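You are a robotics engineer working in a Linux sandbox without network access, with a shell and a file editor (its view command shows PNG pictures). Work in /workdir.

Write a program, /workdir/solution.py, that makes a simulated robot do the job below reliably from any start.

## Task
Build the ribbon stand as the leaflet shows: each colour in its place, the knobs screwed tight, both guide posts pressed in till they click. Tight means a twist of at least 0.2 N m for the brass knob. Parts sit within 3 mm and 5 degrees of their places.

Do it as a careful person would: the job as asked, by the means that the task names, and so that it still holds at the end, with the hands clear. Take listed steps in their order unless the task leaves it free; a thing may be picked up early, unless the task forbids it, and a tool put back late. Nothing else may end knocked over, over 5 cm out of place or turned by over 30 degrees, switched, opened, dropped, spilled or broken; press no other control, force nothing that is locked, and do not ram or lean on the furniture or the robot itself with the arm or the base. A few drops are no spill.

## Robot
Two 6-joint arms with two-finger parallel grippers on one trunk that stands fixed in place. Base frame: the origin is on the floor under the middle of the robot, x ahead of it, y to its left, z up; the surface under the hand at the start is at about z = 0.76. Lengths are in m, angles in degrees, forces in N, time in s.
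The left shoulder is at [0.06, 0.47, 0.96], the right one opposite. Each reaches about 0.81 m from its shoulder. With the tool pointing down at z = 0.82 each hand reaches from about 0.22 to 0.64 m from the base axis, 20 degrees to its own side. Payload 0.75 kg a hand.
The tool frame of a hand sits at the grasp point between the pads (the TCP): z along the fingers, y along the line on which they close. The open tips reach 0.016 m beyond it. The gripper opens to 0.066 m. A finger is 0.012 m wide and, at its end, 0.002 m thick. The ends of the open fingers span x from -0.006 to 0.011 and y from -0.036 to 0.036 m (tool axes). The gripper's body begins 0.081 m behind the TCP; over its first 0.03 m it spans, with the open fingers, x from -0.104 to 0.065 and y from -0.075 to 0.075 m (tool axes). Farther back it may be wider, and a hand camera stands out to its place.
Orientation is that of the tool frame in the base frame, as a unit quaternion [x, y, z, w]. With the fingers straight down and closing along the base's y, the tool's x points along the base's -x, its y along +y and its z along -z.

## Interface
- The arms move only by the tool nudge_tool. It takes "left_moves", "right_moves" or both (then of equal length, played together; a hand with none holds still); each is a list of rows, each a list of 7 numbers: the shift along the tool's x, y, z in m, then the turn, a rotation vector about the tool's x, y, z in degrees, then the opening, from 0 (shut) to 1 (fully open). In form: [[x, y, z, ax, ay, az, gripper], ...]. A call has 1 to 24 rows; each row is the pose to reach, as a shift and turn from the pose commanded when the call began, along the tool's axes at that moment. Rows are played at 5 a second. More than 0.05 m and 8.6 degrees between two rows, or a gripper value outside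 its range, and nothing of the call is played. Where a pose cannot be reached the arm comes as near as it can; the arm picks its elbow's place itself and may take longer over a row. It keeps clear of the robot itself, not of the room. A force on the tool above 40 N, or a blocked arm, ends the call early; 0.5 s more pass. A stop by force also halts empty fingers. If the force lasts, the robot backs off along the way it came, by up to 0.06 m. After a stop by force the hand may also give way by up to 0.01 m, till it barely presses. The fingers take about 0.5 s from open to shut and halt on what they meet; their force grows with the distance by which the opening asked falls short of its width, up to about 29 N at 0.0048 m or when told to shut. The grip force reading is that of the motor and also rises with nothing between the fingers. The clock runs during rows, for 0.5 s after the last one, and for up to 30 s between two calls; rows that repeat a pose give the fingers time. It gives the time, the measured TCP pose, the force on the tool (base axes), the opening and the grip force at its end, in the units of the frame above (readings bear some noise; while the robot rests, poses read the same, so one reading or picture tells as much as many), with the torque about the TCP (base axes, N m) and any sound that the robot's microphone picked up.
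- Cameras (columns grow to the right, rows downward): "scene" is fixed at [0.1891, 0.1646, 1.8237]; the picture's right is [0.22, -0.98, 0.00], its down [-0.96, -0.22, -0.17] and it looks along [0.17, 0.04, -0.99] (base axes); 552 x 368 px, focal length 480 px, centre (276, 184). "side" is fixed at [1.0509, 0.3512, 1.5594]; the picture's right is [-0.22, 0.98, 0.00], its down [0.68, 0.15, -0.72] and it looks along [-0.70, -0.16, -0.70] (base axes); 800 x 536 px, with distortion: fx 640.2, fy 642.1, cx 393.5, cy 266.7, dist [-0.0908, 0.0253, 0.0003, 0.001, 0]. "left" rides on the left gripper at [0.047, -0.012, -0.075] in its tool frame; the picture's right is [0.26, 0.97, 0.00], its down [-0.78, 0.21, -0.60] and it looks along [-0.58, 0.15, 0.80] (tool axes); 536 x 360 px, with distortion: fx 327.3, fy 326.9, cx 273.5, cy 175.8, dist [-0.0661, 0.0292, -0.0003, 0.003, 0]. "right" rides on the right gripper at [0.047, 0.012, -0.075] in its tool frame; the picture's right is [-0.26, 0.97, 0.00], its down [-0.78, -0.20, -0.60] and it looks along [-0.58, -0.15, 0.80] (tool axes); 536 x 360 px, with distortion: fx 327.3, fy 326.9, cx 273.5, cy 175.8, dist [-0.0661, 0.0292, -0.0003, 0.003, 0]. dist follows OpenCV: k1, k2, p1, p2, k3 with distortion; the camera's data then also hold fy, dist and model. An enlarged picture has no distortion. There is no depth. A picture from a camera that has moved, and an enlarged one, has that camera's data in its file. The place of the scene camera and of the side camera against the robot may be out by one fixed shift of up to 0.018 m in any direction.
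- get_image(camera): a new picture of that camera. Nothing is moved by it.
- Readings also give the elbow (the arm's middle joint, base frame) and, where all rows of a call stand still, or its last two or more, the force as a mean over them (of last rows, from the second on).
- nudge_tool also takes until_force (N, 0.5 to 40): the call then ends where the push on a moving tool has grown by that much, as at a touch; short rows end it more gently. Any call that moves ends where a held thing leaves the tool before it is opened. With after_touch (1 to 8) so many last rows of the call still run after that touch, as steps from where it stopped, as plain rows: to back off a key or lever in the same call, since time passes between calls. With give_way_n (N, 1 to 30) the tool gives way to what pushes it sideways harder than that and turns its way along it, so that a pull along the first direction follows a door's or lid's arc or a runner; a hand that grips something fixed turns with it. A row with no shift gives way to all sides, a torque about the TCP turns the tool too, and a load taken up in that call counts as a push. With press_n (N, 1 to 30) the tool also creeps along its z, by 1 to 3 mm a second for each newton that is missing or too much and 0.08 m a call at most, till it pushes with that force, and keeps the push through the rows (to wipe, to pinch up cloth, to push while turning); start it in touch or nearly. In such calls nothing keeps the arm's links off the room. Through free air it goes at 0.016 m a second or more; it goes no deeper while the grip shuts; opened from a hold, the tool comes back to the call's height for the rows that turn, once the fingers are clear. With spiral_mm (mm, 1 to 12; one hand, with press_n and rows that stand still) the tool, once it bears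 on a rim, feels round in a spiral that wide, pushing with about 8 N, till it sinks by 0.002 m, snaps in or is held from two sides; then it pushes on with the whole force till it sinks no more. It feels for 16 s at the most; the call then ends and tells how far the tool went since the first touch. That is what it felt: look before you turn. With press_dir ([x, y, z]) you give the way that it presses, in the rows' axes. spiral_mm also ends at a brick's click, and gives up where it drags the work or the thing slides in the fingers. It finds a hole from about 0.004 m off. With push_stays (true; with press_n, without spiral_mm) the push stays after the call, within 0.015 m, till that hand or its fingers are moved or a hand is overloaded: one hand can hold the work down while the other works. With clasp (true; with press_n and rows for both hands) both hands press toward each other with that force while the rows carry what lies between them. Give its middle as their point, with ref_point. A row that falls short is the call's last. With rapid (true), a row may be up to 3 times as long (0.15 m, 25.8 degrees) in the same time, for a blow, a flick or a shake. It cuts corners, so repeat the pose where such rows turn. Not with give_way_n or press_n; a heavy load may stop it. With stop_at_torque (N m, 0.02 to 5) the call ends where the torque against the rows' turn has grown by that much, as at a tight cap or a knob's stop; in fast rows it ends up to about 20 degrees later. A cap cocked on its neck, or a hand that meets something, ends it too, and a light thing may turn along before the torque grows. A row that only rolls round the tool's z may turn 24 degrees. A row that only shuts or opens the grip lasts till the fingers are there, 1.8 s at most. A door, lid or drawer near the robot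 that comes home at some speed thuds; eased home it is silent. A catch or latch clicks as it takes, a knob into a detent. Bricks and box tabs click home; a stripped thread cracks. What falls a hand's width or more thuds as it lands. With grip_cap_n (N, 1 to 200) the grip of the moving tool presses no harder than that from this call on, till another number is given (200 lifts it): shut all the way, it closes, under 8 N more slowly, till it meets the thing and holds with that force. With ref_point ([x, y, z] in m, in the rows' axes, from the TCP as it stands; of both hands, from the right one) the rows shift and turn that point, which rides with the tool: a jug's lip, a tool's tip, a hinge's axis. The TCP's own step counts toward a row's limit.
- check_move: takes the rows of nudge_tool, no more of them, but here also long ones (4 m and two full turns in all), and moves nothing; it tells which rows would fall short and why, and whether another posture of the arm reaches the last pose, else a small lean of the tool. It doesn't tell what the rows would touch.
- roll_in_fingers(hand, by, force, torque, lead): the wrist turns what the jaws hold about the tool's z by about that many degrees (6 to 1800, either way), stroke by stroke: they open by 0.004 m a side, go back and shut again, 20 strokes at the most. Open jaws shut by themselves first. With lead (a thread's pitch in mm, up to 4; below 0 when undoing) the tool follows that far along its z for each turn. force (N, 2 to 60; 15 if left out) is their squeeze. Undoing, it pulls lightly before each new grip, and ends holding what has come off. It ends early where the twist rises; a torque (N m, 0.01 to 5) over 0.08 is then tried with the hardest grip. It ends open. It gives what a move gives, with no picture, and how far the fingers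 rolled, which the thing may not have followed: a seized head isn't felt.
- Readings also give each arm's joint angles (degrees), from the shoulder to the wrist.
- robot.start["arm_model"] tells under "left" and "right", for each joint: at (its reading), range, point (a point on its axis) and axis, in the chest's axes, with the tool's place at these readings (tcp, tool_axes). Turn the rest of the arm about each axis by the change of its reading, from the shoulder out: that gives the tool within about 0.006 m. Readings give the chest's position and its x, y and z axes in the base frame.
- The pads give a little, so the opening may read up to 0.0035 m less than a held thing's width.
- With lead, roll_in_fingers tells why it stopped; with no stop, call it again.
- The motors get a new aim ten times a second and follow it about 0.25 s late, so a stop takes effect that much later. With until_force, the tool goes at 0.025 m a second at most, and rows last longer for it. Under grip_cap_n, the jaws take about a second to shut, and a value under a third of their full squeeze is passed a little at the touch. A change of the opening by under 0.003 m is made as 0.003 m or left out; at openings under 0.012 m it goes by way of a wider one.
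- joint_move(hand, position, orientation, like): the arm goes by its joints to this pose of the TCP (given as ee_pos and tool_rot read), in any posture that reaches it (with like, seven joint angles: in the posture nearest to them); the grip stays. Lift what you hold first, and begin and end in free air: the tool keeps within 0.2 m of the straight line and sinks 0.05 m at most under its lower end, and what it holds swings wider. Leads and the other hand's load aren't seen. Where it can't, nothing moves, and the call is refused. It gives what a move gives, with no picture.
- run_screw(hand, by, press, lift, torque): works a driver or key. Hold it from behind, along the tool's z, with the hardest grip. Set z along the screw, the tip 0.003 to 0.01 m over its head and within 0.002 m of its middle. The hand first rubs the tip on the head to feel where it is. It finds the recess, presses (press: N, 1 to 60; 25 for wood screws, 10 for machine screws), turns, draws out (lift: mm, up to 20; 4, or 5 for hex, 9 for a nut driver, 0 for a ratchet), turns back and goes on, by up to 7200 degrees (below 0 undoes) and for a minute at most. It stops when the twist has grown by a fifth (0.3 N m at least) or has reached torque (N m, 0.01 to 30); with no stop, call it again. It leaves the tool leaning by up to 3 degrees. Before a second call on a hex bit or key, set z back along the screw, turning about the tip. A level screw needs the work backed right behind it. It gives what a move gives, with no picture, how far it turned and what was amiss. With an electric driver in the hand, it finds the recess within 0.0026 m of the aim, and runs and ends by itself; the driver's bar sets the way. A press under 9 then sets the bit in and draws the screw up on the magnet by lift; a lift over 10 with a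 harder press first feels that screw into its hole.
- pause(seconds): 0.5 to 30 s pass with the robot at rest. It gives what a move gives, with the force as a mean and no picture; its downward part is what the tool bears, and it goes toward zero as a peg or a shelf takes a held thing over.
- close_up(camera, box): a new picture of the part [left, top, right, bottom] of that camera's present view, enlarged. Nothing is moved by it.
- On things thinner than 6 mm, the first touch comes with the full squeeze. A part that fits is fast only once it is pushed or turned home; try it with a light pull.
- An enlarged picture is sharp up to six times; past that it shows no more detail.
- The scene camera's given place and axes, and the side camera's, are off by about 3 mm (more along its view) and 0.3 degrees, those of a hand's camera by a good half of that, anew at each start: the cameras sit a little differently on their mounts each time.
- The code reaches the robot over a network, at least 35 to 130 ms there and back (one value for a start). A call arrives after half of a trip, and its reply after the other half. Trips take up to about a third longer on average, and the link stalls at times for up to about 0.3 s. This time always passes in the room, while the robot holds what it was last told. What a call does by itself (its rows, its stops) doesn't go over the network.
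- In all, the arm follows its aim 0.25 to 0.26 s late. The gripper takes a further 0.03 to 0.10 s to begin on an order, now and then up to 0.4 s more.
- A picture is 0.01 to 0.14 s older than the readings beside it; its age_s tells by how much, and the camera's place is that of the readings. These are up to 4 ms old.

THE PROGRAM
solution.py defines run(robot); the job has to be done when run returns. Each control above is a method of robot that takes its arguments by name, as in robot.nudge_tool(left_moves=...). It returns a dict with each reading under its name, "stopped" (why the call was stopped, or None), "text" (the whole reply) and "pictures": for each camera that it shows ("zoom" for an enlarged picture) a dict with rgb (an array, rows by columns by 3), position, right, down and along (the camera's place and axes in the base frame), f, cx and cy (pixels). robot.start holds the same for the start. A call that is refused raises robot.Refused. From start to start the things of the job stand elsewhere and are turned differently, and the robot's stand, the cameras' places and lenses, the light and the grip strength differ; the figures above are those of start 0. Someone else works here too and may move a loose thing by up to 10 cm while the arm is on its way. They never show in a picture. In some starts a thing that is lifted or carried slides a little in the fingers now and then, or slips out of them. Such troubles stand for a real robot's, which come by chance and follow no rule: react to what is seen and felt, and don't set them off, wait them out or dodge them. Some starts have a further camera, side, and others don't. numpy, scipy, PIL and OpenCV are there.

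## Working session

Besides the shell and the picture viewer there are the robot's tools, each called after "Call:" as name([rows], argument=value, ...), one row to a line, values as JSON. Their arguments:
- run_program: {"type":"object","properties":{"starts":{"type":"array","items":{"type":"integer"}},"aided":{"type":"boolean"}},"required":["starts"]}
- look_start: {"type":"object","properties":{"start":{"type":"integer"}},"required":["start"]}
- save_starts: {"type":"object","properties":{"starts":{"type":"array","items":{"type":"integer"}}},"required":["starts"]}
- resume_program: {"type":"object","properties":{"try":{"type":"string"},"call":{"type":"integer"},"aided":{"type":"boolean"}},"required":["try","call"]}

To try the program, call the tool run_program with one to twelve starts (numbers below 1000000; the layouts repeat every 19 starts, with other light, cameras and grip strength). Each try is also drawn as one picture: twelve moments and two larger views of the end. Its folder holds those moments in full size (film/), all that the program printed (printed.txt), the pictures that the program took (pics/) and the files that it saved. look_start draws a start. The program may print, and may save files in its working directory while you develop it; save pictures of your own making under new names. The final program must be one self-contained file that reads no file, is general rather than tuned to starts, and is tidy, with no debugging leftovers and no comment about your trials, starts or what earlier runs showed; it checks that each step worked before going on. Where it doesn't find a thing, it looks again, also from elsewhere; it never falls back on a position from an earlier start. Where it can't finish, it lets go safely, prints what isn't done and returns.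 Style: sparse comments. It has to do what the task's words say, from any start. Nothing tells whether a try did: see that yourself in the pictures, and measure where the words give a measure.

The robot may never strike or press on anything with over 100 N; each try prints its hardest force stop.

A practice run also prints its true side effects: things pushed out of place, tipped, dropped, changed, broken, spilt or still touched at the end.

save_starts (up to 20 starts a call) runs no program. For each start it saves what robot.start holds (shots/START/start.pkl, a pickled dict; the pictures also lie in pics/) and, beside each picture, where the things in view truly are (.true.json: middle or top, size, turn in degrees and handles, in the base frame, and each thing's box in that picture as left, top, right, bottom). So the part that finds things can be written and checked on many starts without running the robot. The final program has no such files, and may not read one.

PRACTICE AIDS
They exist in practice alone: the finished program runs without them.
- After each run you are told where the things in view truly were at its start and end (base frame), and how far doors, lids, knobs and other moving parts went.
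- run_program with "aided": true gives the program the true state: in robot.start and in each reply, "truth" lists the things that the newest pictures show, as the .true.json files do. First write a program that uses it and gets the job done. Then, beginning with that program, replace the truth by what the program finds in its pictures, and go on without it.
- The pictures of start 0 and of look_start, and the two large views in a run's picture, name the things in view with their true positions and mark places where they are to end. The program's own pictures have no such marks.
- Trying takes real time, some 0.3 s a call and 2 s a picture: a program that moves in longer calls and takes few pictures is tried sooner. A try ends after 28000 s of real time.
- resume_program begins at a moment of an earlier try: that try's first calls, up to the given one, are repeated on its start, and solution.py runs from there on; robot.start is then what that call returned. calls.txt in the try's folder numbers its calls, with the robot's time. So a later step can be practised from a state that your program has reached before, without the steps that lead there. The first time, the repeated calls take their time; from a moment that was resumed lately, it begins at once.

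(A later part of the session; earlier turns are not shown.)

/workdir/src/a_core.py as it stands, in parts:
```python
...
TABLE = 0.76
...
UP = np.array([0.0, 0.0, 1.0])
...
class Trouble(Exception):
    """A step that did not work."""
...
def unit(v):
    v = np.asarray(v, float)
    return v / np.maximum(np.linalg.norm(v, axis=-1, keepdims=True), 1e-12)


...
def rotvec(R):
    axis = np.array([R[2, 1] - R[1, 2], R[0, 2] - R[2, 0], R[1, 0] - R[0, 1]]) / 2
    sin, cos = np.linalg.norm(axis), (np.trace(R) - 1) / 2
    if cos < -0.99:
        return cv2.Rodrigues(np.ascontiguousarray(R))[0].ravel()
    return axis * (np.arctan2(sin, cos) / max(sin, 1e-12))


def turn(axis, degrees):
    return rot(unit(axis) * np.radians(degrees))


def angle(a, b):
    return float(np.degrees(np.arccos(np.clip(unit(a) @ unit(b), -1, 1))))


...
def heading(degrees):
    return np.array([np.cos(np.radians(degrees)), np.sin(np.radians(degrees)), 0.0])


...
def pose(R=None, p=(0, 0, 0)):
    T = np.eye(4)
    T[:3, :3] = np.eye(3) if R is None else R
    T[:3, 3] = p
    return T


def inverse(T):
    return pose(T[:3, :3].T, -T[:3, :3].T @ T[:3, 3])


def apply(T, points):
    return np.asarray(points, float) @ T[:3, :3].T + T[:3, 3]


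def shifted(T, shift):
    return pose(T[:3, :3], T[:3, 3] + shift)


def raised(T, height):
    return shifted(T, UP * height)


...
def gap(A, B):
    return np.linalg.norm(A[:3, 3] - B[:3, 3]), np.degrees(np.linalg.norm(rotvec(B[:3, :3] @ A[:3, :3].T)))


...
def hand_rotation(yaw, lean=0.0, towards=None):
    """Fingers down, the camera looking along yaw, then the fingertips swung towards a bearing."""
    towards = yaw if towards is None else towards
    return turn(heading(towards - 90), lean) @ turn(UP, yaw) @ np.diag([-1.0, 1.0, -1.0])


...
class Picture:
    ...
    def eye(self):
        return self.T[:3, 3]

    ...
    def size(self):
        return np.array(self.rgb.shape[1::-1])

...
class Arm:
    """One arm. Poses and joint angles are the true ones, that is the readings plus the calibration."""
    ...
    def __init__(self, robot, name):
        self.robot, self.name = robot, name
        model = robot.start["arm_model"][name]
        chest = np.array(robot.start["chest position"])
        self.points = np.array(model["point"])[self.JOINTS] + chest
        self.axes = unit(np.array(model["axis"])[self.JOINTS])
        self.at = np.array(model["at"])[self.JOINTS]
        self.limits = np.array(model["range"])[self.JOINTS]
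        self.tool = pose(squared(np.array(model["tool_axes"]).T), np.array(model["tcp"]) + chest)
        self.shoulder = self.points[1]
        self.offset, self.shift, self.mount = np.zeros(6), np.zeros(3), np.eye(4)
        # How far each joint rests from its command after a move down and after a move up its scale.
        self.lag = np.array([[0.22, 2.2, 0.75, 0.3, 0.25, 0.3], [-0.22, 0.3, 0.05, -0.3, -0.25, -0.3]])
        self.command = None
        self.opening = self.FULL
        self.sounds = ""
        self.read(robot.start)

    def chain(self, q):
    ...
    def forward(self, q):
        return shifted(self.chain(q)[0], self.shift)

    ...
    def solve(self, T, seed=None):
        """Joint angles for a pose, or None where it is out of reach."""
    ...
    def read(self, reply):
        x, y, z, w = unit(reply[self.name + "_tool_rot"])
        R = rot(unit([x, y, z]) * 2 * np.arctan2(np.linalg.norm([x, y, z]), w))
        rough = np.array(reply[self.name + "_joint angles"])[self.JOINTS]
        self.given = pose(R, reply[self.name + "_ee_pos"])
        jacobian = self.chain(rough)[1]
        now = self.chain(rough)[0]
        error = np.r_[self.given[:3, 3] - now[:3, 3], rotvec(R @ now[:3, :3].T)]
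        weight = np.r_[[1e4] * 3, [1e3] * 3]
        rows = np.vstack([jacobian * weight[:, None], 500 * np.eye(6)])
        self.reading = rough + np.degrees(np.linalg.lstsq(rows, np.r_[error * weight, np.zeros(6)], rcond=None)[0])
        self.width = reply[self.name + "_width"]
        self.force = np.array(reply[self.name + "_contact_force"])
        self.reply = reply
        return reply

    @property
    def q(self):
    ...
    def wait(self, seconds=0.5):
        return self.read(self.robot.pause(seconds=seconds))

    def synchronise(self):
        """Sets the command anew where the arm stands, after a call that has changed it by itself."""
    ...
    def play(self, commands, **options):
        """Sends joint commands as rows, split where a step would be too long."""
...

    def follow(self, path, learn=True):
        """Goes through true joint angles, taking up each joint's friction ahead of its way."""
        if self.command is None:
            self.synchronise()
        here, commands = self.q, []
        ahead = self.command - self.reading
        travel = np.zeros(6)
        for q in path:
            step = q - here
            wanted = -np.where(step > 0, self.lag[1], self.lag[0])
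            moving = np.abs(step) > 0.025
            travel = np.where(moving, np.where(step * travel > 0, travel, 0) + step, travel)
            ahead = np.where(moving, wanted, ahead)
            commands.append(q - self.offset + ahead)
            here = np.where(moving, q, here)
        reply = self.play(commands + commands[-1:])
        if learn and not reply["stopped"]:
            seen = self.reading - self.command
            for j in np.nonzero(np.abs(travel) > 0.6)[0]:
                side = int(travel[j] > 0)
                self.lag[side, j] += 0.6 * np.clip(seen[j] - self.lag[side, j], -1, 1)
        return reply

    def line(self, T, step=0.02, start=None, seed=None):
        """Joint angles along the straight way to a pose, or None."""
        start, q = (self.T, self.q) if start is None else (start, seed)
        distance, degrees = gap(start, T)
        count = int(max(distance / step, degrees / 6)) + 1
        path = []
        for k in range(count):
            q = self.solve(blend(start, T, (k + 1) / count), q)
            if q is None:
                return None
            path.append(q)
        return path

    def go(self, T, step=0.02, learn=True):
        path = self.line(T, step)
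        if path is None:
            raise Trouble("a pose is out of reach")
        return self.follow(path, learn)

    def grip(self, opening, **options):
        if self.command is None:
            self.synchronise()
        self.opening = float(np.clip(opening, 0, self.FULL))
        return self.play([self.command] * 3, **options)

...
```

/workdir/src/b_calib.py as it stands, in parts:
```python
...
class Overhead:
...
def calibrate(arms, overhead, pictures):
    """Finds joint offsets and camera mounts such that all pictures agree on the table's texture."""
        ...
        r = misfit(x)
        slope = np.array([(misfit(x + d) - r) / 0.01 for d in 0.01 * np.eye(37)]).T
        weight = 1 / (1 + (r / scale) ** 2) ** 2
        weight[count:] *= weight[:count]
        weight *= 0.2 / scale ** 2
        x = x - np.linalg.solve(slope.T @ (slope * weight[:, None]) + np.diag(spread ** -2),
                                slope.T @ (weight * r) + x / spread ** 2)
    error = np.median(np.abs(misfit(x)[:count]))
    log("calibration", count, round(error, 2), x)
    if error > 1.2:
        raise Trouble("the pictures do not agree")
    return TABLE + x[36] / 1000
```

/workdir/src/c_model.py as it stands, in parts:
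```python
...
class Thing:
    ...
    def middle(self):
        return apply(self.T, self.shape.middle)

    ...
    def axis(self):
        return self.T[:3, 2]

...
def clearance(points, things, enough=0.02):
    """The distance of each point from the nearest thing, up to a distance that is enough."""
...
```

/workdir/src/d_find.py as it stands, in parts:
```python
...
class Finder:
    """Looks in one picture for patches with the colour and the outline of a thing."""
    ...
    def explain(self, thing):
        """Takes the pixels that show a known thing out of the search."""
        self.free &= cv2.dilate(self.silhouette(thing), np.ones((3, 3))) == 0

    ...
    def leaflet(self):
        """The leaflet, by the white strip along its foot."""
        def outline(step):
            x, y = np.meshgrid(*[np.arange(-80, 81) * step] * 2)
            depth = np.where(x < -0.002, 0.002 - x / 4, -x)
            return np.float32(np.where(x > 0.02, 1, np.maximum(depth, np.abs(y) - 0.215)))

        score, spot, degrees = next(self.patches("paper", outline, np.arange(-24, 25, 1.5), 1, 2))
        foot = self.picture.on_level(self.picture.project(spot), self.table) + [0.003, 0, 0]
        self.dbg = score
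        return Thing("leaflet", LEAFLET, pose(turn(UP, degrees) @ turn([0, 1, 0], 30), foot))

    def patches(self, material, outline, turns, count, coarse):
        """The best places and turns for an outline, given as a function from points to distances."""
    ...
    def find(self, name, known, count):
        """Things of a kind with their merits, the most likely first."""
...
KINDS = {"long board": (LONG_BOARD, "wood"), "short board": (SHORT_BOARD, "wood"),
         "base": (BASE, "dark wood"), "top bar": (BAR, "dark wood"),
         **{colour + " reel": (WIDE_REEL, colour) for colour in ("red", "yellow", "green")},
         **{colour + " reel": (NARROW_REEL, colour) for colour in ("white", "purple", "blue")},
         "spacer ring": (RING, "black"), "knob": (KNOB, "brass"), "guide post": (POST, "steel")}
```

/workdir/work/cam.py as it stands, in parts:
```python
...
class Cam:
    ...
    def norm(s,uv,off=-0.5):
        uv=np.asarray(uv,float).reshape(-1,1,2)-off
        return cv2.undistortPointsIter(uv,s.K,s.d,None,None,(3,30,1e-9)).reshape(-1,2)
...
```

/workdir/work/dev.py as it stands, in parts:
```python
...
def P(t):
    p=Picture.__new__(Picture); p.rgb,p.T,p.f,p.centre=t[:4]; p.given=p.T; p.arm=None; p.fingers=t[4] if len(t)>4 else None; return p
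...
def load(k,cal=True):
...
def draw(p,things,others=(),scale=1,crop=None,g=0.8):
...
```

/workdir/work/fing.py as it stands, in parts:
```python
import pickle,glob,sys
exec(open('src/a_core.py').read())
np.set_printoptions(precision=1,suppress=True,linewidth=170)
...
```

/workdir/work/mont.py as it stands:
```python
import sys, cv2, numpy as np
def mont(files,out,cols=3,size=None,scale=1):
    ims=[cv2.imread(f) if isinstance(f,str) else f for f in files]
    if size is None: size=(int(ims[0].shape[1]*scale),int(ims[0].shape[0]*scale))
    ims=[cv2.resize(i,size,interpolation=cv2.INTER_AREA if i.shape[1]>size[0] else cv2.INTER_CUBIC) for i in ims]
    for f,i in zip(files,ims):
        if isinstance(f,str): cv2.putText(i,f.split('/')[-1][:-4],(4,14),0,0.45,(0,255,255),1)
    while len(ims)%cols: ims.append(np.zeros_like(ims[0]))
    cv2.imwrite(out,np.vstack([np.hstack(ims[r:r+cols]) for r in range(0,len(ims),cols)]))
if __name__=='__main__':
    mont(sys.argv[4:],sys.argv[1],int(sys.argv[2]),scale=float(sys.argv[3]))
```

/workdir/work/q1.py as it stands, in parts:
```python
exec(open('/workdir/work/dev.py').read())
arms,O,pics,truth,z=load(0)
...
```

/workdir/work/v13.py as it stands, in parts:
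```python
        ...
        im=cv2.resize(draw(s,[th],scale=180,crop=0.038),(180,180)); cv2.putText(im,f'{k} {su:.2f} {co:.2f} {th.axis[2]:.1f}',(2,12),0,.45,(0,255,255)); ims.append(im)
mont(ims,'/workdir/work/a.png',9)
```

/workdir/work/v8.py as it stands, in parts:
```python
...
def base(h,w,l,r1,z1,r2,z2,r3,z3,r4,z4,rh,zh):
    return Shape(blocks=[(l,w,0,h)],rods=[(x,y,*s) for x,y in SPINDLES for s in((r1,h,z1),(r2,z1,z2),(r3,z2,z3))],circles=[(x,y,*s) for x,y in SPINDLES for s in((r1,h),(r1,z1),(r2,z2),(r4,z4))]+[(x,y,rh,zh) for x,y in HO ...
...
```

```bash
cd /workdir && python - <<'E'
import re
s=open('src/a_core.py').read()
old=s[s.index('    def follow(self, path, learn=True):'):s.index('    def line(self, T, step=0.02')]
new='''    def follow(self, path, learn=True):
        """Goes through true joint angles, taking up each joint's friction ahead of its way."""
        if self.command is None:
            self.synchronise()
        here, commands = self.q, []
        ahead = self.command - self.reading
        travel = np.zeros(6)
        for q in path:
            step = q - here
            moving = np.abs(step) > 0.025
            travel = np.where(moving, np.where(step * travel > 0, travel, 0) + step, travel)
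            ahead = np.where(moving, -np.where(step > 0, self.lag[1], self.lag[0]), ahead)
            commands.append(q - self.offset + ahead)
            here = np.where(moving, q, here)
        self.way = np.where(travel != 0, np.sign(travel), self.way)
        reply = self.play(commands + commands[-1:])
        if learn and not reply["stopped"]:
            seen = self.reading - self.command
            for j in np.nonzero(np.abs(travel) > 0.6)[0]:
                side = int(travel[j] > 0)
                self.lag[side, j] += 0.6 * np.clip(seen[j] - self.lag[side, j], -1, 1)
        return reply

    def trim(self, step):
        """Turns joints by small angles; one that turns back first crosses its slack."""
        if self.command is None:
            self.synchronise()
        moving = np.abs(step) > 0.03
        back = moving & (step * self.way <= 0)
        slack = -np.where(step > 0, self.lag[1], self.lag[0]) - (self.command - self.reading)
        self.way = np.where(moving, np.sign(step), self.way)
        return self.play([self.command + step * moving + 0.75 * slack * back] * 2)

    def settle(self, T, point, tolerance=0.0004):
        """Brings a point of the tool in line with where a pose has it, by the wrist alone, as that steps finest."""
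        for attempt in range(8):
            now, jacobian = self.T, self.chain(self.q)[1]
            error = (apply(T, point) - apply(now, point))[:2]
            twist = np.degrees(rotvec(T[:3, :3] @ now[:3, :3].T) @ now[:3, 2])
            log("    settle", 1000 * (apply(T, point) - apply(now, point)), round(twist, 2))  #dev
            if np.linalg.norm(error) < tolerance and abs(twist) < self.twist:
                break
            if np.linalg.norm(error) > 0.004:
                self.go(T, learn=False)
                continue
            slopes = (jacobian[:3] + np.cross(jacobian[3:].T, now[:3, :3] @ point).T)[:2]
            rows = np.vstack([slopes, 0.1 * now[:3, 2] @ jacobian[3:], 0.003 * np.eye(6)])[:, 3:]
            wanted = np.r_[error * (np.abs(error) > tolerance / 3), 0.1 * np.radians(twist), np.zeros(6)]
            step = np.degrees(np.linalg.lstsq(rows, wanted, rcond=None)[0])
            step[2] *= abs(step[2]) > 0.7 * self.twist
            self.trim(np.r_[0, 0, 0, step])

    def carry(self, point, place, learn=True):
        """Takes a point of the tool to a place without turning the tool."""
        self.go(shifted(self.T, place - apply(self.T, point)), 0.01, learn)
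        return apply(self.T, point) - place

'''
s=s.replace(old,new)
s=s.replace('''        self.command = None
        self.opening = self.FULL
        self.sounds = ""
''','''        self.command, self.way, self.twist = None, np.zeros(6), 2
        self.opening = self.FULL
        self.sounds = ""
''')
s=s.replace('''        self.reply = reply
        return reply
''','''        self.reply = reply
        heard(self, reply)  #dev
        return reply
''')
open('src/a_core.py','w').write(s)
s=open('src/b_calib.py').read()
s=s.replace('log("calibration", count, round(error, 2), x)','log("calibration", count, round(error, 2), x)  #dev')
open('src/b_calib.py','w').write(s)
s=open('src/d_find.py').read()
s=s.replace('        self.dbg = score\n','').replace('score, spot, degrees = next(self.patches("paper"','_, spot, degrees = next(self.patches("paper"')
open('src/d_find.py','w').write(s)
E
cat > src/e_plan.py <<'E'


# ---------------------------------------------------------------- planning holds

# A finger's sections (z, x from, x to, thickness) and the boxes of the hand's body, in the tool's frame, in mm.
SECTIONS = np.array([(-81, -25, 25, 35), (-50, -28, 30, 30), (-34, -26, 21, 20), (6, -6, 12.5, 5), (16, -3, 11, 2.5)])
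BODY = [((-25, 25), (-75, 75), (-112, -81)), ((-113, -25), (-22, 22), (-135, -95)),
        ((43, 65), (-24, 24), (-89, -67)), ((-30, 25), (-25, 25), (-230, -112))]
WIDTHS = {RING: 0.036, WIDE_REEL: 0.056, NARROW_REEL: 0.056, BAR: 0.024, KNOB: 0.028, POST: 0.016}


@functools.lru_cache(None)
def hand_points(opening):
    points = []
    for z in np.r_[16:-20:-4, -20:-82:-7.5]:
        low, high, thickness = (np.interp(z, SECTIONS[:, 0], SECTIONS[:, k]) for k in (1, 2, 3))
        points += itertools.product(np.linspace(low, high, 5), np.outer([-1, 1], 500 * opening + np.array(
            [0, thickness])).ravel(), [z])
    for box in BODY:
        points += itertools.product(*(np.linspace(a, b, int((b - a) / 14) + 2) for a, b in box))
    return np.array(points) / 1000


def opening_for(shape):
    return min(WIDTHS[shape] + 0.013, Arm.FULL)


class Hold:
    """A way to hold a thing: the tool's pitch against its axis, and where on that axis the pads lie."""

    def __init__(self, pitch, height, cost=0.0, pad=(3, 0, 9)):
        self.pitch, self.cost = pitch, cost
        R = turn([0, 1, 0], pitch) @ hand_rotation(0)
        self.T = pose(R, (UP * height - R @ pad) / 1000)

    def tool(self, T, spin):
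        return T @ pose(turn(UP, spin)) @ self.T


def holds(shape):
    def standing(pitches, tips, price, **options):
        return [Hold(pitch, tips + extra + 7 * np.cos(np.radians(pitch)) + 8 * abs(np.sin(np.radians(pitch))),
                     (pitch / price) ** 2 + extra / 2, **options) for pitch in pitches for extra in (0, 2.5)]

    if shape is POST:
        return [Hold(sense * (90 + extra), 25, (extra / 20) ** 2, (3, 0, 10))
                for sense in (1, -1) for extra in (0, -15, 15, -30, 30, -45)] + [Hold(0, 51, 0)]
    if shape is KNOB:
        return standing([0], 4, 1, pad=(0, 0, 9)) + standing([15, -15, 30, -30], 3, 15)
    if shape is BAR:
        return standing([0, 10, -10, 20, -20], 0.5, 10)
    return standing([0, 10, -10, 20, -20, 30, -30], 4 if shape is WIDE_REEL else 1.5, 20)


def levelled(thing):
    """The pose of a thing, turned about its axis in the one way that planning counts spins from."""
    T = thing.T
    if thing.shape in (BAR, KNOB) and thing.axis[2] > 0.7:
        return T
    across = unit(np.cross(UP, thing.axis) if abs(thing.axis[2]) < 0.995 else np.cross(thing.axis, [1, 0, 0]))
    return pose(np.array([np.cross(across, thing.axis), across, thing.axis]).T, T[:3, 3])


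def backed(T, distance):
    return T @ pose(None, [0, 0, -distance])


class World:
    """What is known of the things on the table."""

    def __init__(self, table):
        self.table = table
        self.boards, self.fixed, self.loose, self.placed = [], [Thing("platform", PLATFORM, np.eye(4))], [], []
        self.base = None

    @property
    def built(self):
        return [self.base] + [part.at(self.base.T @ part.T) for part in self.placed] if self.base else []

    def things(self, *but):
        return [thing for thing in self.boards + self.fixed + self.built + self.loose if thing not in but]

    def room(self, T, opening, *but):
        """How far the hand in a pose stays from everything; its body counts as thicker than it is."""
        local = hand_points(round(opening, 3))
        points, margin = apply(T, local), np.interp(local[:, 2], [-0.07, 0], [0.007, 0])
        floor = np.minimum(clearance(points, self.boards), points[:, 2] - self.table) + 0.004
        return (np.minimum(clearance(points, self.things(*self.boards, *but)), floor) - margin).min()

    def options(self, arm, thing, hold, rises=(0.02,), spins=None, but=()):
        """The tool's poses for a hold on a thing that the arm reaches, with their costs, the best first."""
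        T, found = levelled(thing), []
        for spin in spins or range(0, 360, 180 if thing.shape is BAR else 15):
            tool = hold.tool(T, spin)
            lean = angle(tool[:3, 2], -UP)
            way = [tool, backed(tool, 0.025), *(raised(tool, rise) for rise in rises)]
            stretch = max(arm.stretch(step) for step in way)
            if lean > 50 or abs(tool[2, 1]) > 0.42 or stretch > 0.99:
                continue
            q = arm.solve(tool)
            if q is None:
                continue
            room = min(self.room(step, opening_for(thing.shape), thing, *but) for step in way[:2])
            if room > -0.0015:
                found.append(((lean / 40) ** 2 + (3 * tool[2, 1]) ** 2 + (max(0.006 - room, 0) / 0.003) ** 2
                              + (max(stretch - 0.96, 0) / 0.03) ** 2 + (abs(q[5]) / 165) ** 8 + (q[3] / 60) ** 2,
                              spin, tool))
        return sorted(found, key=lambda option: option[0])

    def free_spots(self, thing):
        """Places between the arms where a thing can be set down flat and clear of the others."""
        radius = np.hypot(*thing.shape.high[:2]) / 1.4 if thing.shape is not POST else 0.03
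        rim = np.array([radius * heading(k) for k in range(0, 360, 30)] + [[0, 0, 0]])
        corners = np.vstack([apply(board.T, board.shape.points)[:, :2] for board in self.boards + [self.base]])
        outline = cv2.convexHull(np.float32(corners))
        for x, y in itertools.product(np.arange(0.26, 0.5, 0.015), np.arange(-0.15, 0.2, 0.015)):
            spot = np.array([x, y, self.table + 0.004])
            if cv2.pointPolygonTest(outline, (x, y), True) < radius - 0.02:
                continue
            inside = clearance(spot + rim * (1 + 0.008 / radius), self.boards) < 0
            if inside.any() != inside.all():
                continue
            spot[2] = self.table + 0.008 * inside.all()
            room = clearance(spot + rim + UP * 0.008, self.things(thing, *self.boards), 0.04).min()
            if room > 0.012:
                yield spot, room
E
cat > src/f_job.py <<'E'


# ---------------------------------------------------------------- the job

# Poses (x, y, z, yaw, lean, way of the lean) from which each hand's camera sees the table for the calibration.
VIEWS = {
    "right": [(0.30, -0.25, 0.96, 40, 0, 0), (0.44, -0.22, 0.94, 120, 0, 0), (0.38, -0.10, 0.93, 80, 0, 0),
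              (0.47, -0.06, 0.94, 170, 18, 45), (0.32, -0.02, 0.95, 0, 0, 0), (0.42, 0.04, 0.94, -80, 18, 55),
              (0.45, -0.08, 0.95, -110, 0, 0), (0.36, -0.16, 0.97, 60, 20, 0), (0.30, -0.05, 0.94, -30, 15, 120)],
    "left": [(0.36, 0.70, 0.95, -90, 0, 0), (0.44, 0.62, 0.94, -130, 15, 20), (0.30, 0.55, 0.97, 10, 0, 0),
             (0.40, 0.42, 0.94, 95, 0, 0), (0.46, 0.40, 0.95, -80, 20, -90), (0.34, 0.30, 0.99, 20, 0, 0),
             (0.47, 0.30, 0.94, 130, 0, 0), (0.40, 0.20, 0.94, -100, 0, 0), (0.30, 0.16, 0.95, -20, 10, -50),
             (0.42, 0.06, 0.94, 70, 0, 0), (0.44, -0.02, 0.95, -140, 22, -50), (0.33, 0.02, 0.93, -50, 0, 0),
             (0.36, 0.50, 0.95, 60, 20, 120)]}
STUD_TOP, SHOULDER = 0.0973, 0.0806


def seats(names, spots, height):
    return [Thing(name, KINDS[name][0], pose(None, np.array([x, y, height]) / 1000)) for name, (x, y) in zip(names, spots)]


# The leaflet's steps, as places in the base's frame.
STEPS = (seats(["spacer ring"] * 3, SPINDLES, 22)
         + seats(["red reel", "yellow reel", "green reel"], SPINDLES, 33)
         + seats(["white reel", "purple reel", "blue reel"], SPINDLES, 62)
         + seats(["top bar"], SPINDLES[1:], 80.6)
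         + seats(["knob"] * 3, SPINDLES, 90.6)
         + seats(["guide post"] * 2, HOLES, 11))


class Job:
    def __init__(self, robot):
        self.robot = robot
        self.left, self.right = Arm(robot, "left"), Arm(robot, "right")
        self.overhead = Overhead(robot)
        self.world = World(TABLE)
        self.held = {self.left: None, self.right: None}
        self.parked = set()
        self.base_seen_from = None

    # ------------------------------------------------------------ moving

    def lifted(self, arm, q):
        """The posture with the shoulder raised till the hand and its load pass over the stand."""
        points = hand_points(0.04)[::7]
        if self.held[arm]:
            points = np.vstack([points, apply(self.held[arm].T, self.held[arm].shape.points)])
        for _ in range(60):
            if apply(arm.forward(q), points)[:, 2].min() > self.world.table + 0.135:
                break
            q = q + [0, -0.75, 0, 0, 0.75, 0]
        return q

    def travel(self, arm, T, alone=True):
        goal = arm.solve(T)
        if goal is None:
            raise Trouble("a pose is out of reach")
        if alone:
            self.park(self.left if arm is self.right else self.right)
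        self.parked.discard(arm)
        over = [self.lifted(arm, q) for q in np.linspace(arm.q, goal, int(np.abs(goal - arm.q).max() / 8) + 2)]
        path = [*np.linspace(arm.q, over[0], 4)[1:], *over, *np.linspace(over[-1], goal, 4)[1:]]
        reply = arm.follow([q for q, before in zip(path, [arm.q] + path) if np.abs(q - before).max() > 0.01] or [goal])
        if reply["stopped"]:
            raise Trouble("the %s arm was stopped: %s" % (arm.name, reply["stopped"]))

    def park(self, arm):
        if arm not in self.parked:
            side = 1 if arm is self.left else -1
            self.travel(arm, pose(hand_rotation(side * 90), [0.05, side * 0.78, 1.12]), alone=False)
            self.parked.add(arm)

    # ------------------------------------------------------------ seeing

    def prepare(self):
        self.park(self.right)
        self.park(self.left)
        pictures = [self.overhead.survey()]
        for arm in (self.right, self.left):
            for *place, yaw, lean, towards in VIEWS[arm.name]:
                T = pose(hand_rotation(yaw, lean, towards), place)
                if arm.solve(T) is not None:
                    self.travel(arm, T)
                    pictures.append(self.look(arm))
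        self.world.table = calibrate([self.left, self.right], self.overhead, pictures)
        self.reference = pictures[0]

    def survey(self):
        self.park(self.right)
        self.park(self.left)
        world, picture = self.world, self.overhead.survey()
        finder = Finder(picture, self.reference, world.table)
        world.fixed[1:] = [finder.leaflet()]
        finder.explain(world.fixed[1])
        world.boards, world.loose = [], []
        for name in KINDS:
            count = max(sum(seat.name == name for seat in STEPS), 1) - sum(part.name == name for part in world.placed)
            found = finder.find(name, world.boards + world.built * (name != "base") + world.loose, count)[:count] if count else []
            log("  found", name, [(round(merit, 2), np.round(1000 * thing.middle).tolist()) for merit, thing in found])  #dev
            for _, thing in found:
                if "board" in name:
                    world.boards.append(thing)
                elif name == "base":
                    world.base, self.base_seen_from = thing, None
                    for part in world.built:
                        finder.explain(part)
                else:
                    world.loose.append(thing)
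                    finder.explain(thing)

    def look(self, arm):
        arm.wait()
        return arm.look()

    def in_hand(self, arm):
        return [self.held[arm].at(arm.T @ self.held[arm].T)] if self.held[arm] else []

    def refit(self, thing, picture, spread, least):
        others = self.world.things(thing) + self.in_hand(self.left) + self.in_hand(self.right)
        T, support = fit(thing, [picture], others, spread)
        note("fit " + thing.name, picture, thing, T, support, others)  #dev
        if support >= least:
            thing.T = T
        return support >= least

    def see_base(self, picture, rough=False):
        spread = [4, 4, 3, 0.7, 0.7, 1.5] if rough else [1.2, 1.2, 0.8, 0.3, 0.3, 0.5]
        if not self.refit(self.world.base, picture, spread, 0.4):
            raise Trouble("the base is not where it was")

    def see_held(self, arm, picture, spread=(2, 1, 2, 2, 6, 2)):
        """Measures how a thing sits in the fingers."""
        held, = self.in_hand(arm)
        if abs(arm.width - WIDTHS[held.shape] + 0.002) > 0.0075:
            raise Trouble("the %s is not in the fingers" % held.name)
        spread = [*spread[:5], 10 if held.shape is KNOB else spread[5]]
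        T, support = fit(held, [picture], [], spread, arm.T[:3, :3])
        note("held " + held.name, picture, held, T, support, [], arm)  #dev
        if support < 0.4:
            raise Trouble("the %s is not seen in the fingers" % held.name)
        self.held[arm].T = inverse(arm.T) @ T

    # ------------------------------------------------------------ picking up and setting down

    def view_pose(self, arm, tool):
        for rise in (0.06, 0.045, 0.03, 0.015, 0):
            T = raised(backed(tool, 0.075 - rise), rise)
            if arm.stretch(T) < 0.99:
                break
        return T

    def pick(self, arm, thing, hold, tool):
        def aim():
            T = levelled(thing)
            spins = np.arange(0, 360, 180 if thing.shape is BAR else 1)
            return min((hold.tool(T, spin) for spin in spins), key=lambda option: gap(option, tool)[1])

        arm.opening = Arm.FULL
        self.travel(arm, self.view_pose(arm, tool))
        picture = self.look(arm)
        if not self.refit(thing, picture, [4, 4, 2.5, 5, 5, 12 if thing.shape is KNOB else 3], 0.5):
            raise Trouble("the %s is not where it was seen" % thing.name)
        for other in self.world.loose:
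            if other is not thing and np.linalg.norm(other.middle - thing.middle) < 0.07 + other.shape.radius:
                self.refit(other, picture, [3, 3, 2, 3, 3, 3], 0.6)
        arm.go(backed(aim(), 0.028))
        if not self.refit(thing, self.look(arm), [1.5, 1.5, 1.5, 2, 2, 5 if thing.shape is KNOB else 2], 0.5):
            raise Trouble("the %s is not where it was seen" % thing.name)
        tool, tips = aim(), np.array([0, 0, 0.012])
        arm.opening = opening_for(thing.shape)
        arm.go(backed(tool, 0.02))
        arm.settle(backed(tool, (apply(tool, tips) - apply(arm.T, tips))[2] / tool[2, 2]), tips, 0.001)
        for _ in range(3):
            miss = arm.carry(tips, apply(tool, tips), learn=False)
            log("    down", 1000 * miss)  #dev
            if miss[2] < 0.0012:
                break
            arm.trim(np.array([0, np.degrees(miss[2] / np.linalg.norm(tool[:2, 3] - arm.shoulder[:2])), 0, 0, 0, 0]))
            miss = apply(arm.T, tips) - apply(tool, tips)
            log("    trimmed", 1000 * miss)  #dev
            break
        if miss[2] > 0.004:
            raise Trouble("the fingers do not get down round the %s" % thing.name)
        arm.settle(tool, tips, 0.0008)
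        arm.grip(0)
        log("  gripped", arm.width, arm.reply[arm.name + "_grip_force"])  #dev
        self.world.loose.remove(thing)
        self.held[arm] = thing.at(inverse(arm.T) @ thing.T)
        self.held[arm].T[1, 3] -= self.held[arm].middle[1]
        arm.go(raised(arm.T, 0.02), 0.007)
        self.see_held(arm, self.look(arm))

    def tool_over(self, arm, T, like):
        """The tool's pose that puts the held thing at T, turned about its axis much as in another pose."""
        back = inverse(self.held[arm].T)
        spins = np.arange(0, 360, 180 if self.held[arm].shape is BAR else 1)
        return min((T @ pose(turn(UP, spin)) @ back for spin in spins), key=lambda option: gap(option, like)[1])

    def release(self, arm, rise):
        thing, = self.in_hand(arm)
        arm.grip(opening_for(thing.shape))
        self.held[arm] = None
        arm.go(raised(arm.T, rise), 0.01)
        return thing

    def set_down(self, arm, T, tool):
        self.travel(arm, raised(self.tool_over(arm, T, tool), 0.02))
        self.see_held(arm, self.look(arm), (1, 0.3, 1, 1, 3, 1))
        arm.go(raised(self.tool_over(arm, T, tool), -0.002), 0.007, learn=False)
        thing = self.release(arm, 0.02)
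        self.world.loose.append(thing)
        self.refit(thing, self.look(arm), [2, 2, 2, 3, 3, 5], 0.5)
        return thing

    # ------------------------------------------------------------ planning

    def seat_options(self, seat, hold):
        world = self.world
        part = seat.at(world.base.T @ seat.T)
        rise = STUD_TOP + 0.01 - seat.T[2, 3] if seat.shape is not POST else 0.03
        options = world.options(self.left, part, hold, [rise])
        along = world.base.T[:3, 0]
        return sorted(((cost + 2 * (tool[:3, 1] @ along) ** 2
                        + (0.3 * gap(tool, self.base_seen_from)[1] / 90 if self.base_seen_from is not None else 0), spin, tool)
                       for cost, spin, tool in options), key=lambda option: option[0])

    def direct(self, thing, seat, limit=12):
        """The best way for the left hand to take a thing straight to its seat: cost, hold, both poses."""
        best = (limit, None, None, None)
        for hold in sorted(holds(thing.shape), key=lambda hold: hold.cost):
            if hold.cost < best[0] and (hold.pitch == 0 or thing.shape not in (KNOB, POST)):
                take = self.world.options(self.left, thing, hold)
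                if take and hold.cost + take[0][0] < best[0]:
                    for cost, _, tool in self.seat_options(seat, hold)[:1]:
                        best = min(best, (hold.cost + take[0][0] + cost, hold, take[0][2], tool), key=lambda b: b[0])
        return best

    def relay(self, thing):
        """Moves a thing to where the left hand takes it well."""
        world, best = self.world, (np.inf,)
        takes = [(hold.cost + cost, arm, hold, tool) for arm in (self.right, self.left) for hold in holds(thing.shape)
                 for cost, _, tool in world.options(arm, thing, hold)[:1]]
        spots = sorted(world.free_spots(thing), key=lambda spot: max(
            np.linalg.norm((spot[0] - self.left.shoulder)[:2]), 0.53) + 0.5 * max(
            np.linalg.norm((spot[0] - self.right.shoulder)[:2]), 0.55) - spot[1])
        for cost, arm, hold, tool in sorted(takes, key=lambda take: take[0])[:4]:
            for rank, (spot, _) in enumerate(spots[:8]):
                if cost + 0.1 * rank < best[0]:
                    there = thing.at(pose(None, spot))
                    put = world.options(arm, there, hold, but=[thing])
                    again = put and world.options(self.left, there, holds(thing.shape)[0], but=[thing])
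                    if again:
                        best = min(best, (cost + 0.1 * rank + put[0][0] + again[0][0], arm, hold, tool, there.T, put[0][2]),
                                   key=lambda b: b[0])
        if len(best) == 1:
            raise Trouble("no way to bring the %s nearer" % thing.name)
        _, arm, hold, tool, T, put = best
        log("  relay", arm.name, hold.pitch, round(best[0], 1), T[:3, 3] * 1000)  #dev
        self.pick(arm, thing, hold, tool)
        return self.set_down(arm, T, put)

    # ------------------------------------------------------------ building

    def inspect_base(self, tool):
        """Measures the base with the empty hand, from much the posture that the next part goes on in."""
        seen = self.base_seen_from
        if seen is None or gap(seen, tool)[1] > 12 or gap(seen, tool)[0] > 0.13:
            self.left.opening = Arm.FULL
            self.travel(self.left, tool)
            picture = self.look(self.left)
            self.see_base(picture, rough=True)
            self.base_seen_from = self.left.T

    def fetch(self, seat):
        """Gets the part for a seat into the left hand; returns the tool's pose for seating it."""
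        things = [thing for thing in self.world.loose if thing.name == seat.name]
        if not things:
            raise Trouble("no %s was found" % seat.name)
        thing = min(things, key=lambda thing: np.linalg.norm(thing.middle - self.left.shoulder))
        cost, hold, take, put = self.direct(thing, seat, 6 if thing.middle[1] < 0.15 else 15)
        if hold is None:
            thing = self.relay(thing)
            cost, hold, take, put = self.direct(thing, seat)
        if hold is None:
            raise Trouble("no way to take the %s" % seat.name)
        log("  plan", hold.pitch, round(cost, 1))  #dev
        self.inspect_base(self.view_pose(self.left, raised(put, max(SHOULDER - 0.03 - seat.T[2, 3], -0.02))))
        self.pick(self.left, thing, hold, take)
        return put

    def thread(self, seat, put):
        """Lowers the held ring, reel or bar over its spindle onto its seat."""
        arm, world, level = self.left, self.world, seat.T[2, 3]

        def at(height):
            return self.tool_over(arm, world.base.T @ raised(seat.T, height - level), put)

        self.travel(arm, at(STUD_TOP + 0.01))
        picture = self.look(arm)
        self.see_held(arm, picture, (1.5, 0.3, 1.5, 1, 4, 1))
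        self.see_base(picture)
        mouth = STUD_TOP if seat.shape is BAR else SHOULDER
        foot = self.held[arm].T[:3, 3]
        arm.twist = 0.2 if seat.shape is BAR else 2
        arm.go(at(mouth + 0.004), 0.007)
        arm.settle(at(mouth + 0.004), foot)
        arm.twist = 2
        for height in (mouth - 0.008, (mouth - 0.008 + level) / 2, level - 0.001):
            miss = arm.carry(foot, apply(at(height), foot), learn=False)
            log("    lowered", 1000 * miss)  #dev
            if miss[2] > 0.005:
                raise Trouble("the %s does not go down" % seat.name)
        self.release(arm, max(STUD_TOP + 0.01 - level, 0.035))
        self.confirm(seat)

    def confirm(self, seat):
        arm, world = self.left, self.world
        world.placed.append(seat)
        picture = self.look(arm)
        self.see_base(picture)
        self.base_seen_from = arm.T
        part = seat.at(world.base.T @ seat.T)
        world.placed.pop()
        seen = self.refit(part, picture, [1, 1, 2, 2, 2, 10], 0.45)
        local = inverse(world.base.T) @ part.T
        log("  seated", seen, 1000 * (local[:3, 3] - seat.T[:3, 3]), round(angle(local[:3, 2], UP), 1))  #dev
        world.placed.append(seat)

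    def step(self, seat):
        log("STEP", seat.name, self.left.reply["time_s"])  #dev
        put = self.fetch(seat)
        self.thread(seat, put)
E
cat > work/devlog.py <<'E'


import pickle, time, traceback
np.set_printoptions(precision=2, suppress=True, linewidth=170)
LOG = open("log.txt", "w")
NOTES = []
def log(*a):
    print(*a, file=LOG, flush=True)
def heard(arm, reply):
    extra = {k: v for k, v in reply.items() if "sound" in k and v}
    if extra or reply.get("stopped") or "sound" in reply.get("text", "").lower():
        log("  HEARD", arm.name, reply.get("time_s"), extra, reply.get("stopped"), [l for l in reply.get("text", "").split("\n") if "sound" in l.lower()])
def note(what, picture, thing, T, support, others, arm=None):
    new = thing.at(T)
    R = arm.T[:3, :3] if arm else np.eye(3)
    d = (new.middle - thing.middle) @ R * 1000
    a = np.degrees(rotvec(T[:3, :3] @ thing.T[:3, :3].T)) @ R
    extra = ""
    if arm:
        G = inverse(arm.T) @ T
        extra = "G %s %s w %.1f" % (np.round(G[:3, 3] * 1000, 1), np.round(G[:3, 2], 3), arm.width * 1000)
    log("  #%d" % len(NOTES), what, "%.2f" % support, np.round(d, 1), np.round(a, 1), extra)
    NOTES.append(dict(what=what, jpg=cv2.imencode(".jpg", picture.rgb, [1, 93])[1], T=picture.T, f=picture.f, centre=picture.centre,
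                      hidden=cv2.imencode(".png", picture.hidden)[1], thing=(thing.name, thing.T, T), others=[(o.name, o.T) for o in others]))
def finish():
    pickle.dump(NOTES, open("notes.pkl", "wb"))
E
cat > work/t1.py <<'E'
def run(robot):
    job = Job(robot)
    try:
        job.prepare()
        job.survey()
        for seat in STEPS[:10]:
            job.step(seat)
        job.park(job.left)
    except Exception:
        log(traceback.format_exc()); print(traceback.format_exc()[-300:])
    finish()
E
cat >> work/dev.py <<'E'
def heard(*a): pass
def note(*a): pass
SHAPES={**{n:v[0] for n,v in KINDS.items()},'leaflet':LEAFLET,'platform':PLATFORM}
def offline(k):
    arms,O,pics,truth,z=load(k)
    j=Job.__new__(Job); j.left,j.right=arms['left'],arms['right']; j.world=w=World(z); j.base_seen_from=None; j.held={j.left:None,j.right:None}
    for n,T in pickle.load(open(f'/workdir/work/world{k}.pkl','rb')):
        t=Thing(n,SHAPES[n],T)
        if n=='leaflet': w.fixed.append(t)
        elif 'board' in n: w.boards.append(t)
        elif n=='base': w.base=t
        else: w.loose.append(t)
    return j
def notes(run):
    return pickle.load(open(glob.glob(f'/workdir/runs/{run}*/notes.pkl')[0],'rb'))
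def npic(n):
    p=P((cv2.imdecode(n['jpg'],1),n['T'],n['f'],n['centre'])); p.__dict__['hidden']=cv2.imdecode(n['hidden'],0); return p
def nthings(n):
    return Thing(n['thing'][0],SHAPES[n['thing'][0]],n['thing'][2]),[Thing(a,SHAPES[a],T) for a,T in n['others']]
E
cat > work/show.py <<'E'
exec(open('/workdir/work/dev.py').read())
N=notes(sys.argv[1]); ims=[]
for i in sys.argv[2:]:
    n=N[int(i)]; p=npic(n); t,o=nthings(n)
    im=draw(p,[t],o,scale=536/p.size[0]); cv2.putText(im,f"{i} {n['what']}",(4,14),0,0.5,(0,255,255),1); ims.append(im)
c=3 if len(ims)>4 else 2 if len(ims)>1 else 1
while len(ims)%c: ims.append(ims[0]*0)
cv2.imwrite('/workdir/work/a.png',np.vstack([np.hstack(ims[i:i+c]) for i in range(0,len(ims),c)]))
E
cat > work/p1.py <<'E'
exec(open('/workdir/work/dev.py').read())
def log(*a): print(*a,end=' ')
for k in map(int,sys.argv[1:]):
    j=offline(k); w=j.world; t0=time.time(); print(k,end=': ')
    def pick(arm,thing,hold,tool): w.loose.remove(thing); j.tmp=thing
    def set_down(arm,T,tool):
        t=j.tmp.at(T); w.loose.append(t); return t
    j.pick,j.set_down,j.inspect_base=pick,set_down,lambda *a:None
    for seat in STEPS[:13]:
        try: j.fetch(seat)
        except Trouble as e: print('TROUBLE',e,end=' ')
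        w.placed.append(seat)
    print(round(time.time()-t0),'s',flush=True)
E
export OMP_NUM_THREADS=1; (python work/p1.py 0 1 2 3 4 5 6 7 8 > work/c0.txt 2>&1 & python work/p1.py 9 10 11 12 13 14 15 16 17 18 > work/c1.txt 2>&1; wait); cat work/c0.txt work/c1.txt | sed 's/  plan/ p/g; s/  relay/ R/g; s/  */ /g'
```

```text
0: p 0 1.7 p 0 1.7 p 10 2.3 p 0 0.0 p 0 0.0 p -10 0.5 p -30 4.0 p -10 0.5 p -10 1.1 p 0 0.9 R right 0 0.0 [320. 15. 759.17] p 0 0.0 R right 0 0.0 [320. 15. 759.17] p 0 0.0 R right 0 0.0 [320. 15. 759.17] TROUBLE no way to take the knob 8 s
1: p 0 1.8 p 0 1.7 p 10 2.1 p 0 0.0 p 0 0.0 p 0 0.5 p -30 4.0 p 0 0.1 R right -20 2.1 [395. 75. 762.94] p 0 0.1 p 0 0.9 R right -15 1.3 [380. 60. 762.94] p 0 0.0 R right -15 3.1 [380. 60. 762.94] p 0 0.0 R right -15 1.4 [380. 60. 762.94] p 0 0.0 9 s
2: p 0 1.7 p 0 1.7 p 0 1.7 p 0 0.0 p 0 0.3 p 0 0.0 p 0 0.3 p 20 2.1 p 0 0.4 p 0 0.9 p 0 0.0 p 0 0.0 p 0 0.0 5 s
3: p 0 1.7 p 0 1.7 p 10 1.9 p 0 0.0 p 0 0.0 p 0 0.0 p -30 5.1 p 0 0.1 p 10 1.5 p 0 0.9 R right -15 1.2 [275. -0. 759.64] p 0 0.0 R right 0 0.0 [275. -0. 759.64] p 0 0.0 R right 0 0.0 [275. -0. 759.64] p 0 0.0 7 s
4: p 0 1.7 p 0 1.7 p 0 1.7 p 0 0.0 p 0 0.0 p 0 0.1 p 10 1.6 p 0 0.1 p 0 0.7 p 0 0.9 p 0 0.2 R right 0 0.0 [320. -0. 766.82] p 0 0.0 R right 0 0.0 [320. -0. 766.82] p 0 0.0 7 s
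5: p 0 1.7 p 10 2.0 p 0 1.7 p 0 0.0 p 0 0.2 p 0 0.0 p 20 2.7 p 0 0.2 p -10 0.8 p 0 0.9 R right 0 0.0 [305. 15. 757.95] p 0 0.0 R right 0 0.0 [305. 15. 757.95] p 0 0.0 R right 0 0.0 [305. 15. 757.95] p 0 0.0 7 s
6: p 0 1.7 p 0 1.7 p 0 2.0 p 0 0.0 p 0 0.0 p 0 0.0 p -10 1.1 p 0 0.6 R right -30 4.8 [290. 75. 758.21] p 0 0.1 p 0 0.9 p 0 0.0 R right 0 0.0 [305. -0. 766.21] p 0 0.0 R right 0 0.0 [305. -0. 766.21] p 0 0.0 8 s
7: p 0 1.7 p 0 1.7 p 0 2.0 p 0 0.0 p 10 0.5 p 0 0.0 p -30 3.9 p 0 0.7 p -10 1.3 p 0 0.9 R right 0 0.0 [305. -45. 767.53] p 0 0.0 R right 0 0.0 [305. -45. 767.53] p 0 0.0 R right 0 0.0 [305. -45. 767.53] p 0 0.0 8 s
8: p 0 1.7 p 0 1.7 p 0 1.7 p 0 0.0 p 0 0.0 p 0 0.0 p 0 0.2 p 0 0.3 p 0 0.4 p 0 0.9 R right -15 1.3 [290. 15. 765.56] p 0 0.0 R right 0 0.0 [290. 15. 765.56] p 0 0.0 R right 0 0.0 [290. 15. 765.56] p 0 0.0 8 s
9: p 0 1.7 p 0 1.7 p 0 1.7 p 0 0.1 p -10 0.6 p 0 0.0 p -30 4.1 p 10 1.4 p -20 2.0 p 0 0.9 R right 0 0.0 [335. 15. 757.21] p 0 0.0 R right 0 0.0 [335. 15. 757.21] p 0 0.0 R right 0 0.0 [335. 15. 757.21] p 0 0.0 8 s
10: p 0 1.7 p 0 1.7 p 0 1.7 p 0 0.0 p 0 0.0 p 0 0.0 p -10 0.7 p 0 0.1 p -10 1.0 p 0 0.9 R right 0 0.0 [305. -0. 765.84] p 0 0.0 R right 0 0.4 [305. -0. 765.84] p 0 0.0 R right 0 0.2 [305. -0. 765.84] p 0 0.0 8 s
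11: p 0 1.7 p 0 1.7 p 0 2.1 p 0 0.0 p 0 0.0 p 0 0.1 R right 10 0.6 [350. -15. 766.94] p 0 0.2 p 10 0.4 p 10 1.0 p 0 0.9 p 0 0.0 R right 0 0.0 [320. -0. 766.94] p 0 0.0 R right 0 0.1 [320. -0. 766.94] p 0 0.0 9 s
12: p 0 1.7 p 0 1.8 p 0 2.0 p 0 0.0 p 0 0.0 p 0 0.0 p 20 5.3 p 0 0.3 p 0 0.3 p 0 0.9 R right 0 0.0 [305. -0. 764.41] p 0 0.0 R right 0 0.0 [305. -0. 764.41] p 0 0.0 R right 0 0.0 [305. -0. 764.41] p 0 0.0 8 s
13: p 10 2.3 p 0 1.7 p 0 1.7 p 0 0.0 p 0 0.0 p 0 0.0 p 0 0.1 p 0 0.2 p 10 0.4 p 0 0.9 p 0 0.1 R left 15 2.8 [365. 30. 768.18] p 0 0.0 R right -15 1.6 [365. 30. 768.18] p 0 0.0 7 s
14: p 0 1.7 p 0 1.7 p 0 1.7 p 0 0.2 p 10 0.6 p 0 0.0 p -20 1.6 p 0 0.1 p -10 1.0 p 0 0.9 R right 0 0.0 [275. 45. 758.76] p 0 0.0 R right 0 0.0 [275. 45. 758.76] p 0 0.0 R right 0 0.0 [275. 45. 758.76] p 0 0.0 8 s
15: p 0 1.7 p 0 2.1 p 0 1.7 p 0 0.0 p 0 0.0 p 0 0.0 p 30 3.9 p 10 0.4 p 0 0.3 p 0 0.9 p 0 0.0 p 0 0.1 R right 0 0.1 [365. 30. 769.05] p 0 0.0 6 s
16: p 0 1.7 p 0 1.7 p 10 2.2 p 0 0.0 p 0 0.1 p 0 0.0 p 0 0.5 p 0 0.5 p 0 0.7 p 0 0.9 p 0 0.0 p 0 0.1 p 0 0.0 5 s
17: p 0 1.7 p 0 1.7 p 10 2.7 p 0 0.0 p 0 0.0 p 0 0.0 p 20 2.6 p 0 0.2 p 10 0.8 p 0 0.9 p 0 0.0 R right 0 0.0 [275. 45. 755.] p 0 0.0 R right 0 0.1 [275. 45. 755.] p 0 0.0 7 s
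18: p 0 1.7 p 0 1.7 p 0 1.7 p 0 0.0 p 0 0.0 p 0 0.1 p -20 2.0 p 0 0.4 p 10 1.0 p 0 0.9 R right 0 0.0 [320. -0. 765.19] p 0 0.0 R right 0 0.0 [320. -0. 765.19] p 0 0.0 R right 0 0.3 [320. -0. 765.19] p 0 0.0 8 s
```

```bash
cd /workdir && cat src/*.py work/devlog.py work/t1.py > solution.py && python -c "import ast;ast.parse(open('solution.py').read())"
```

```text
(no output)
```

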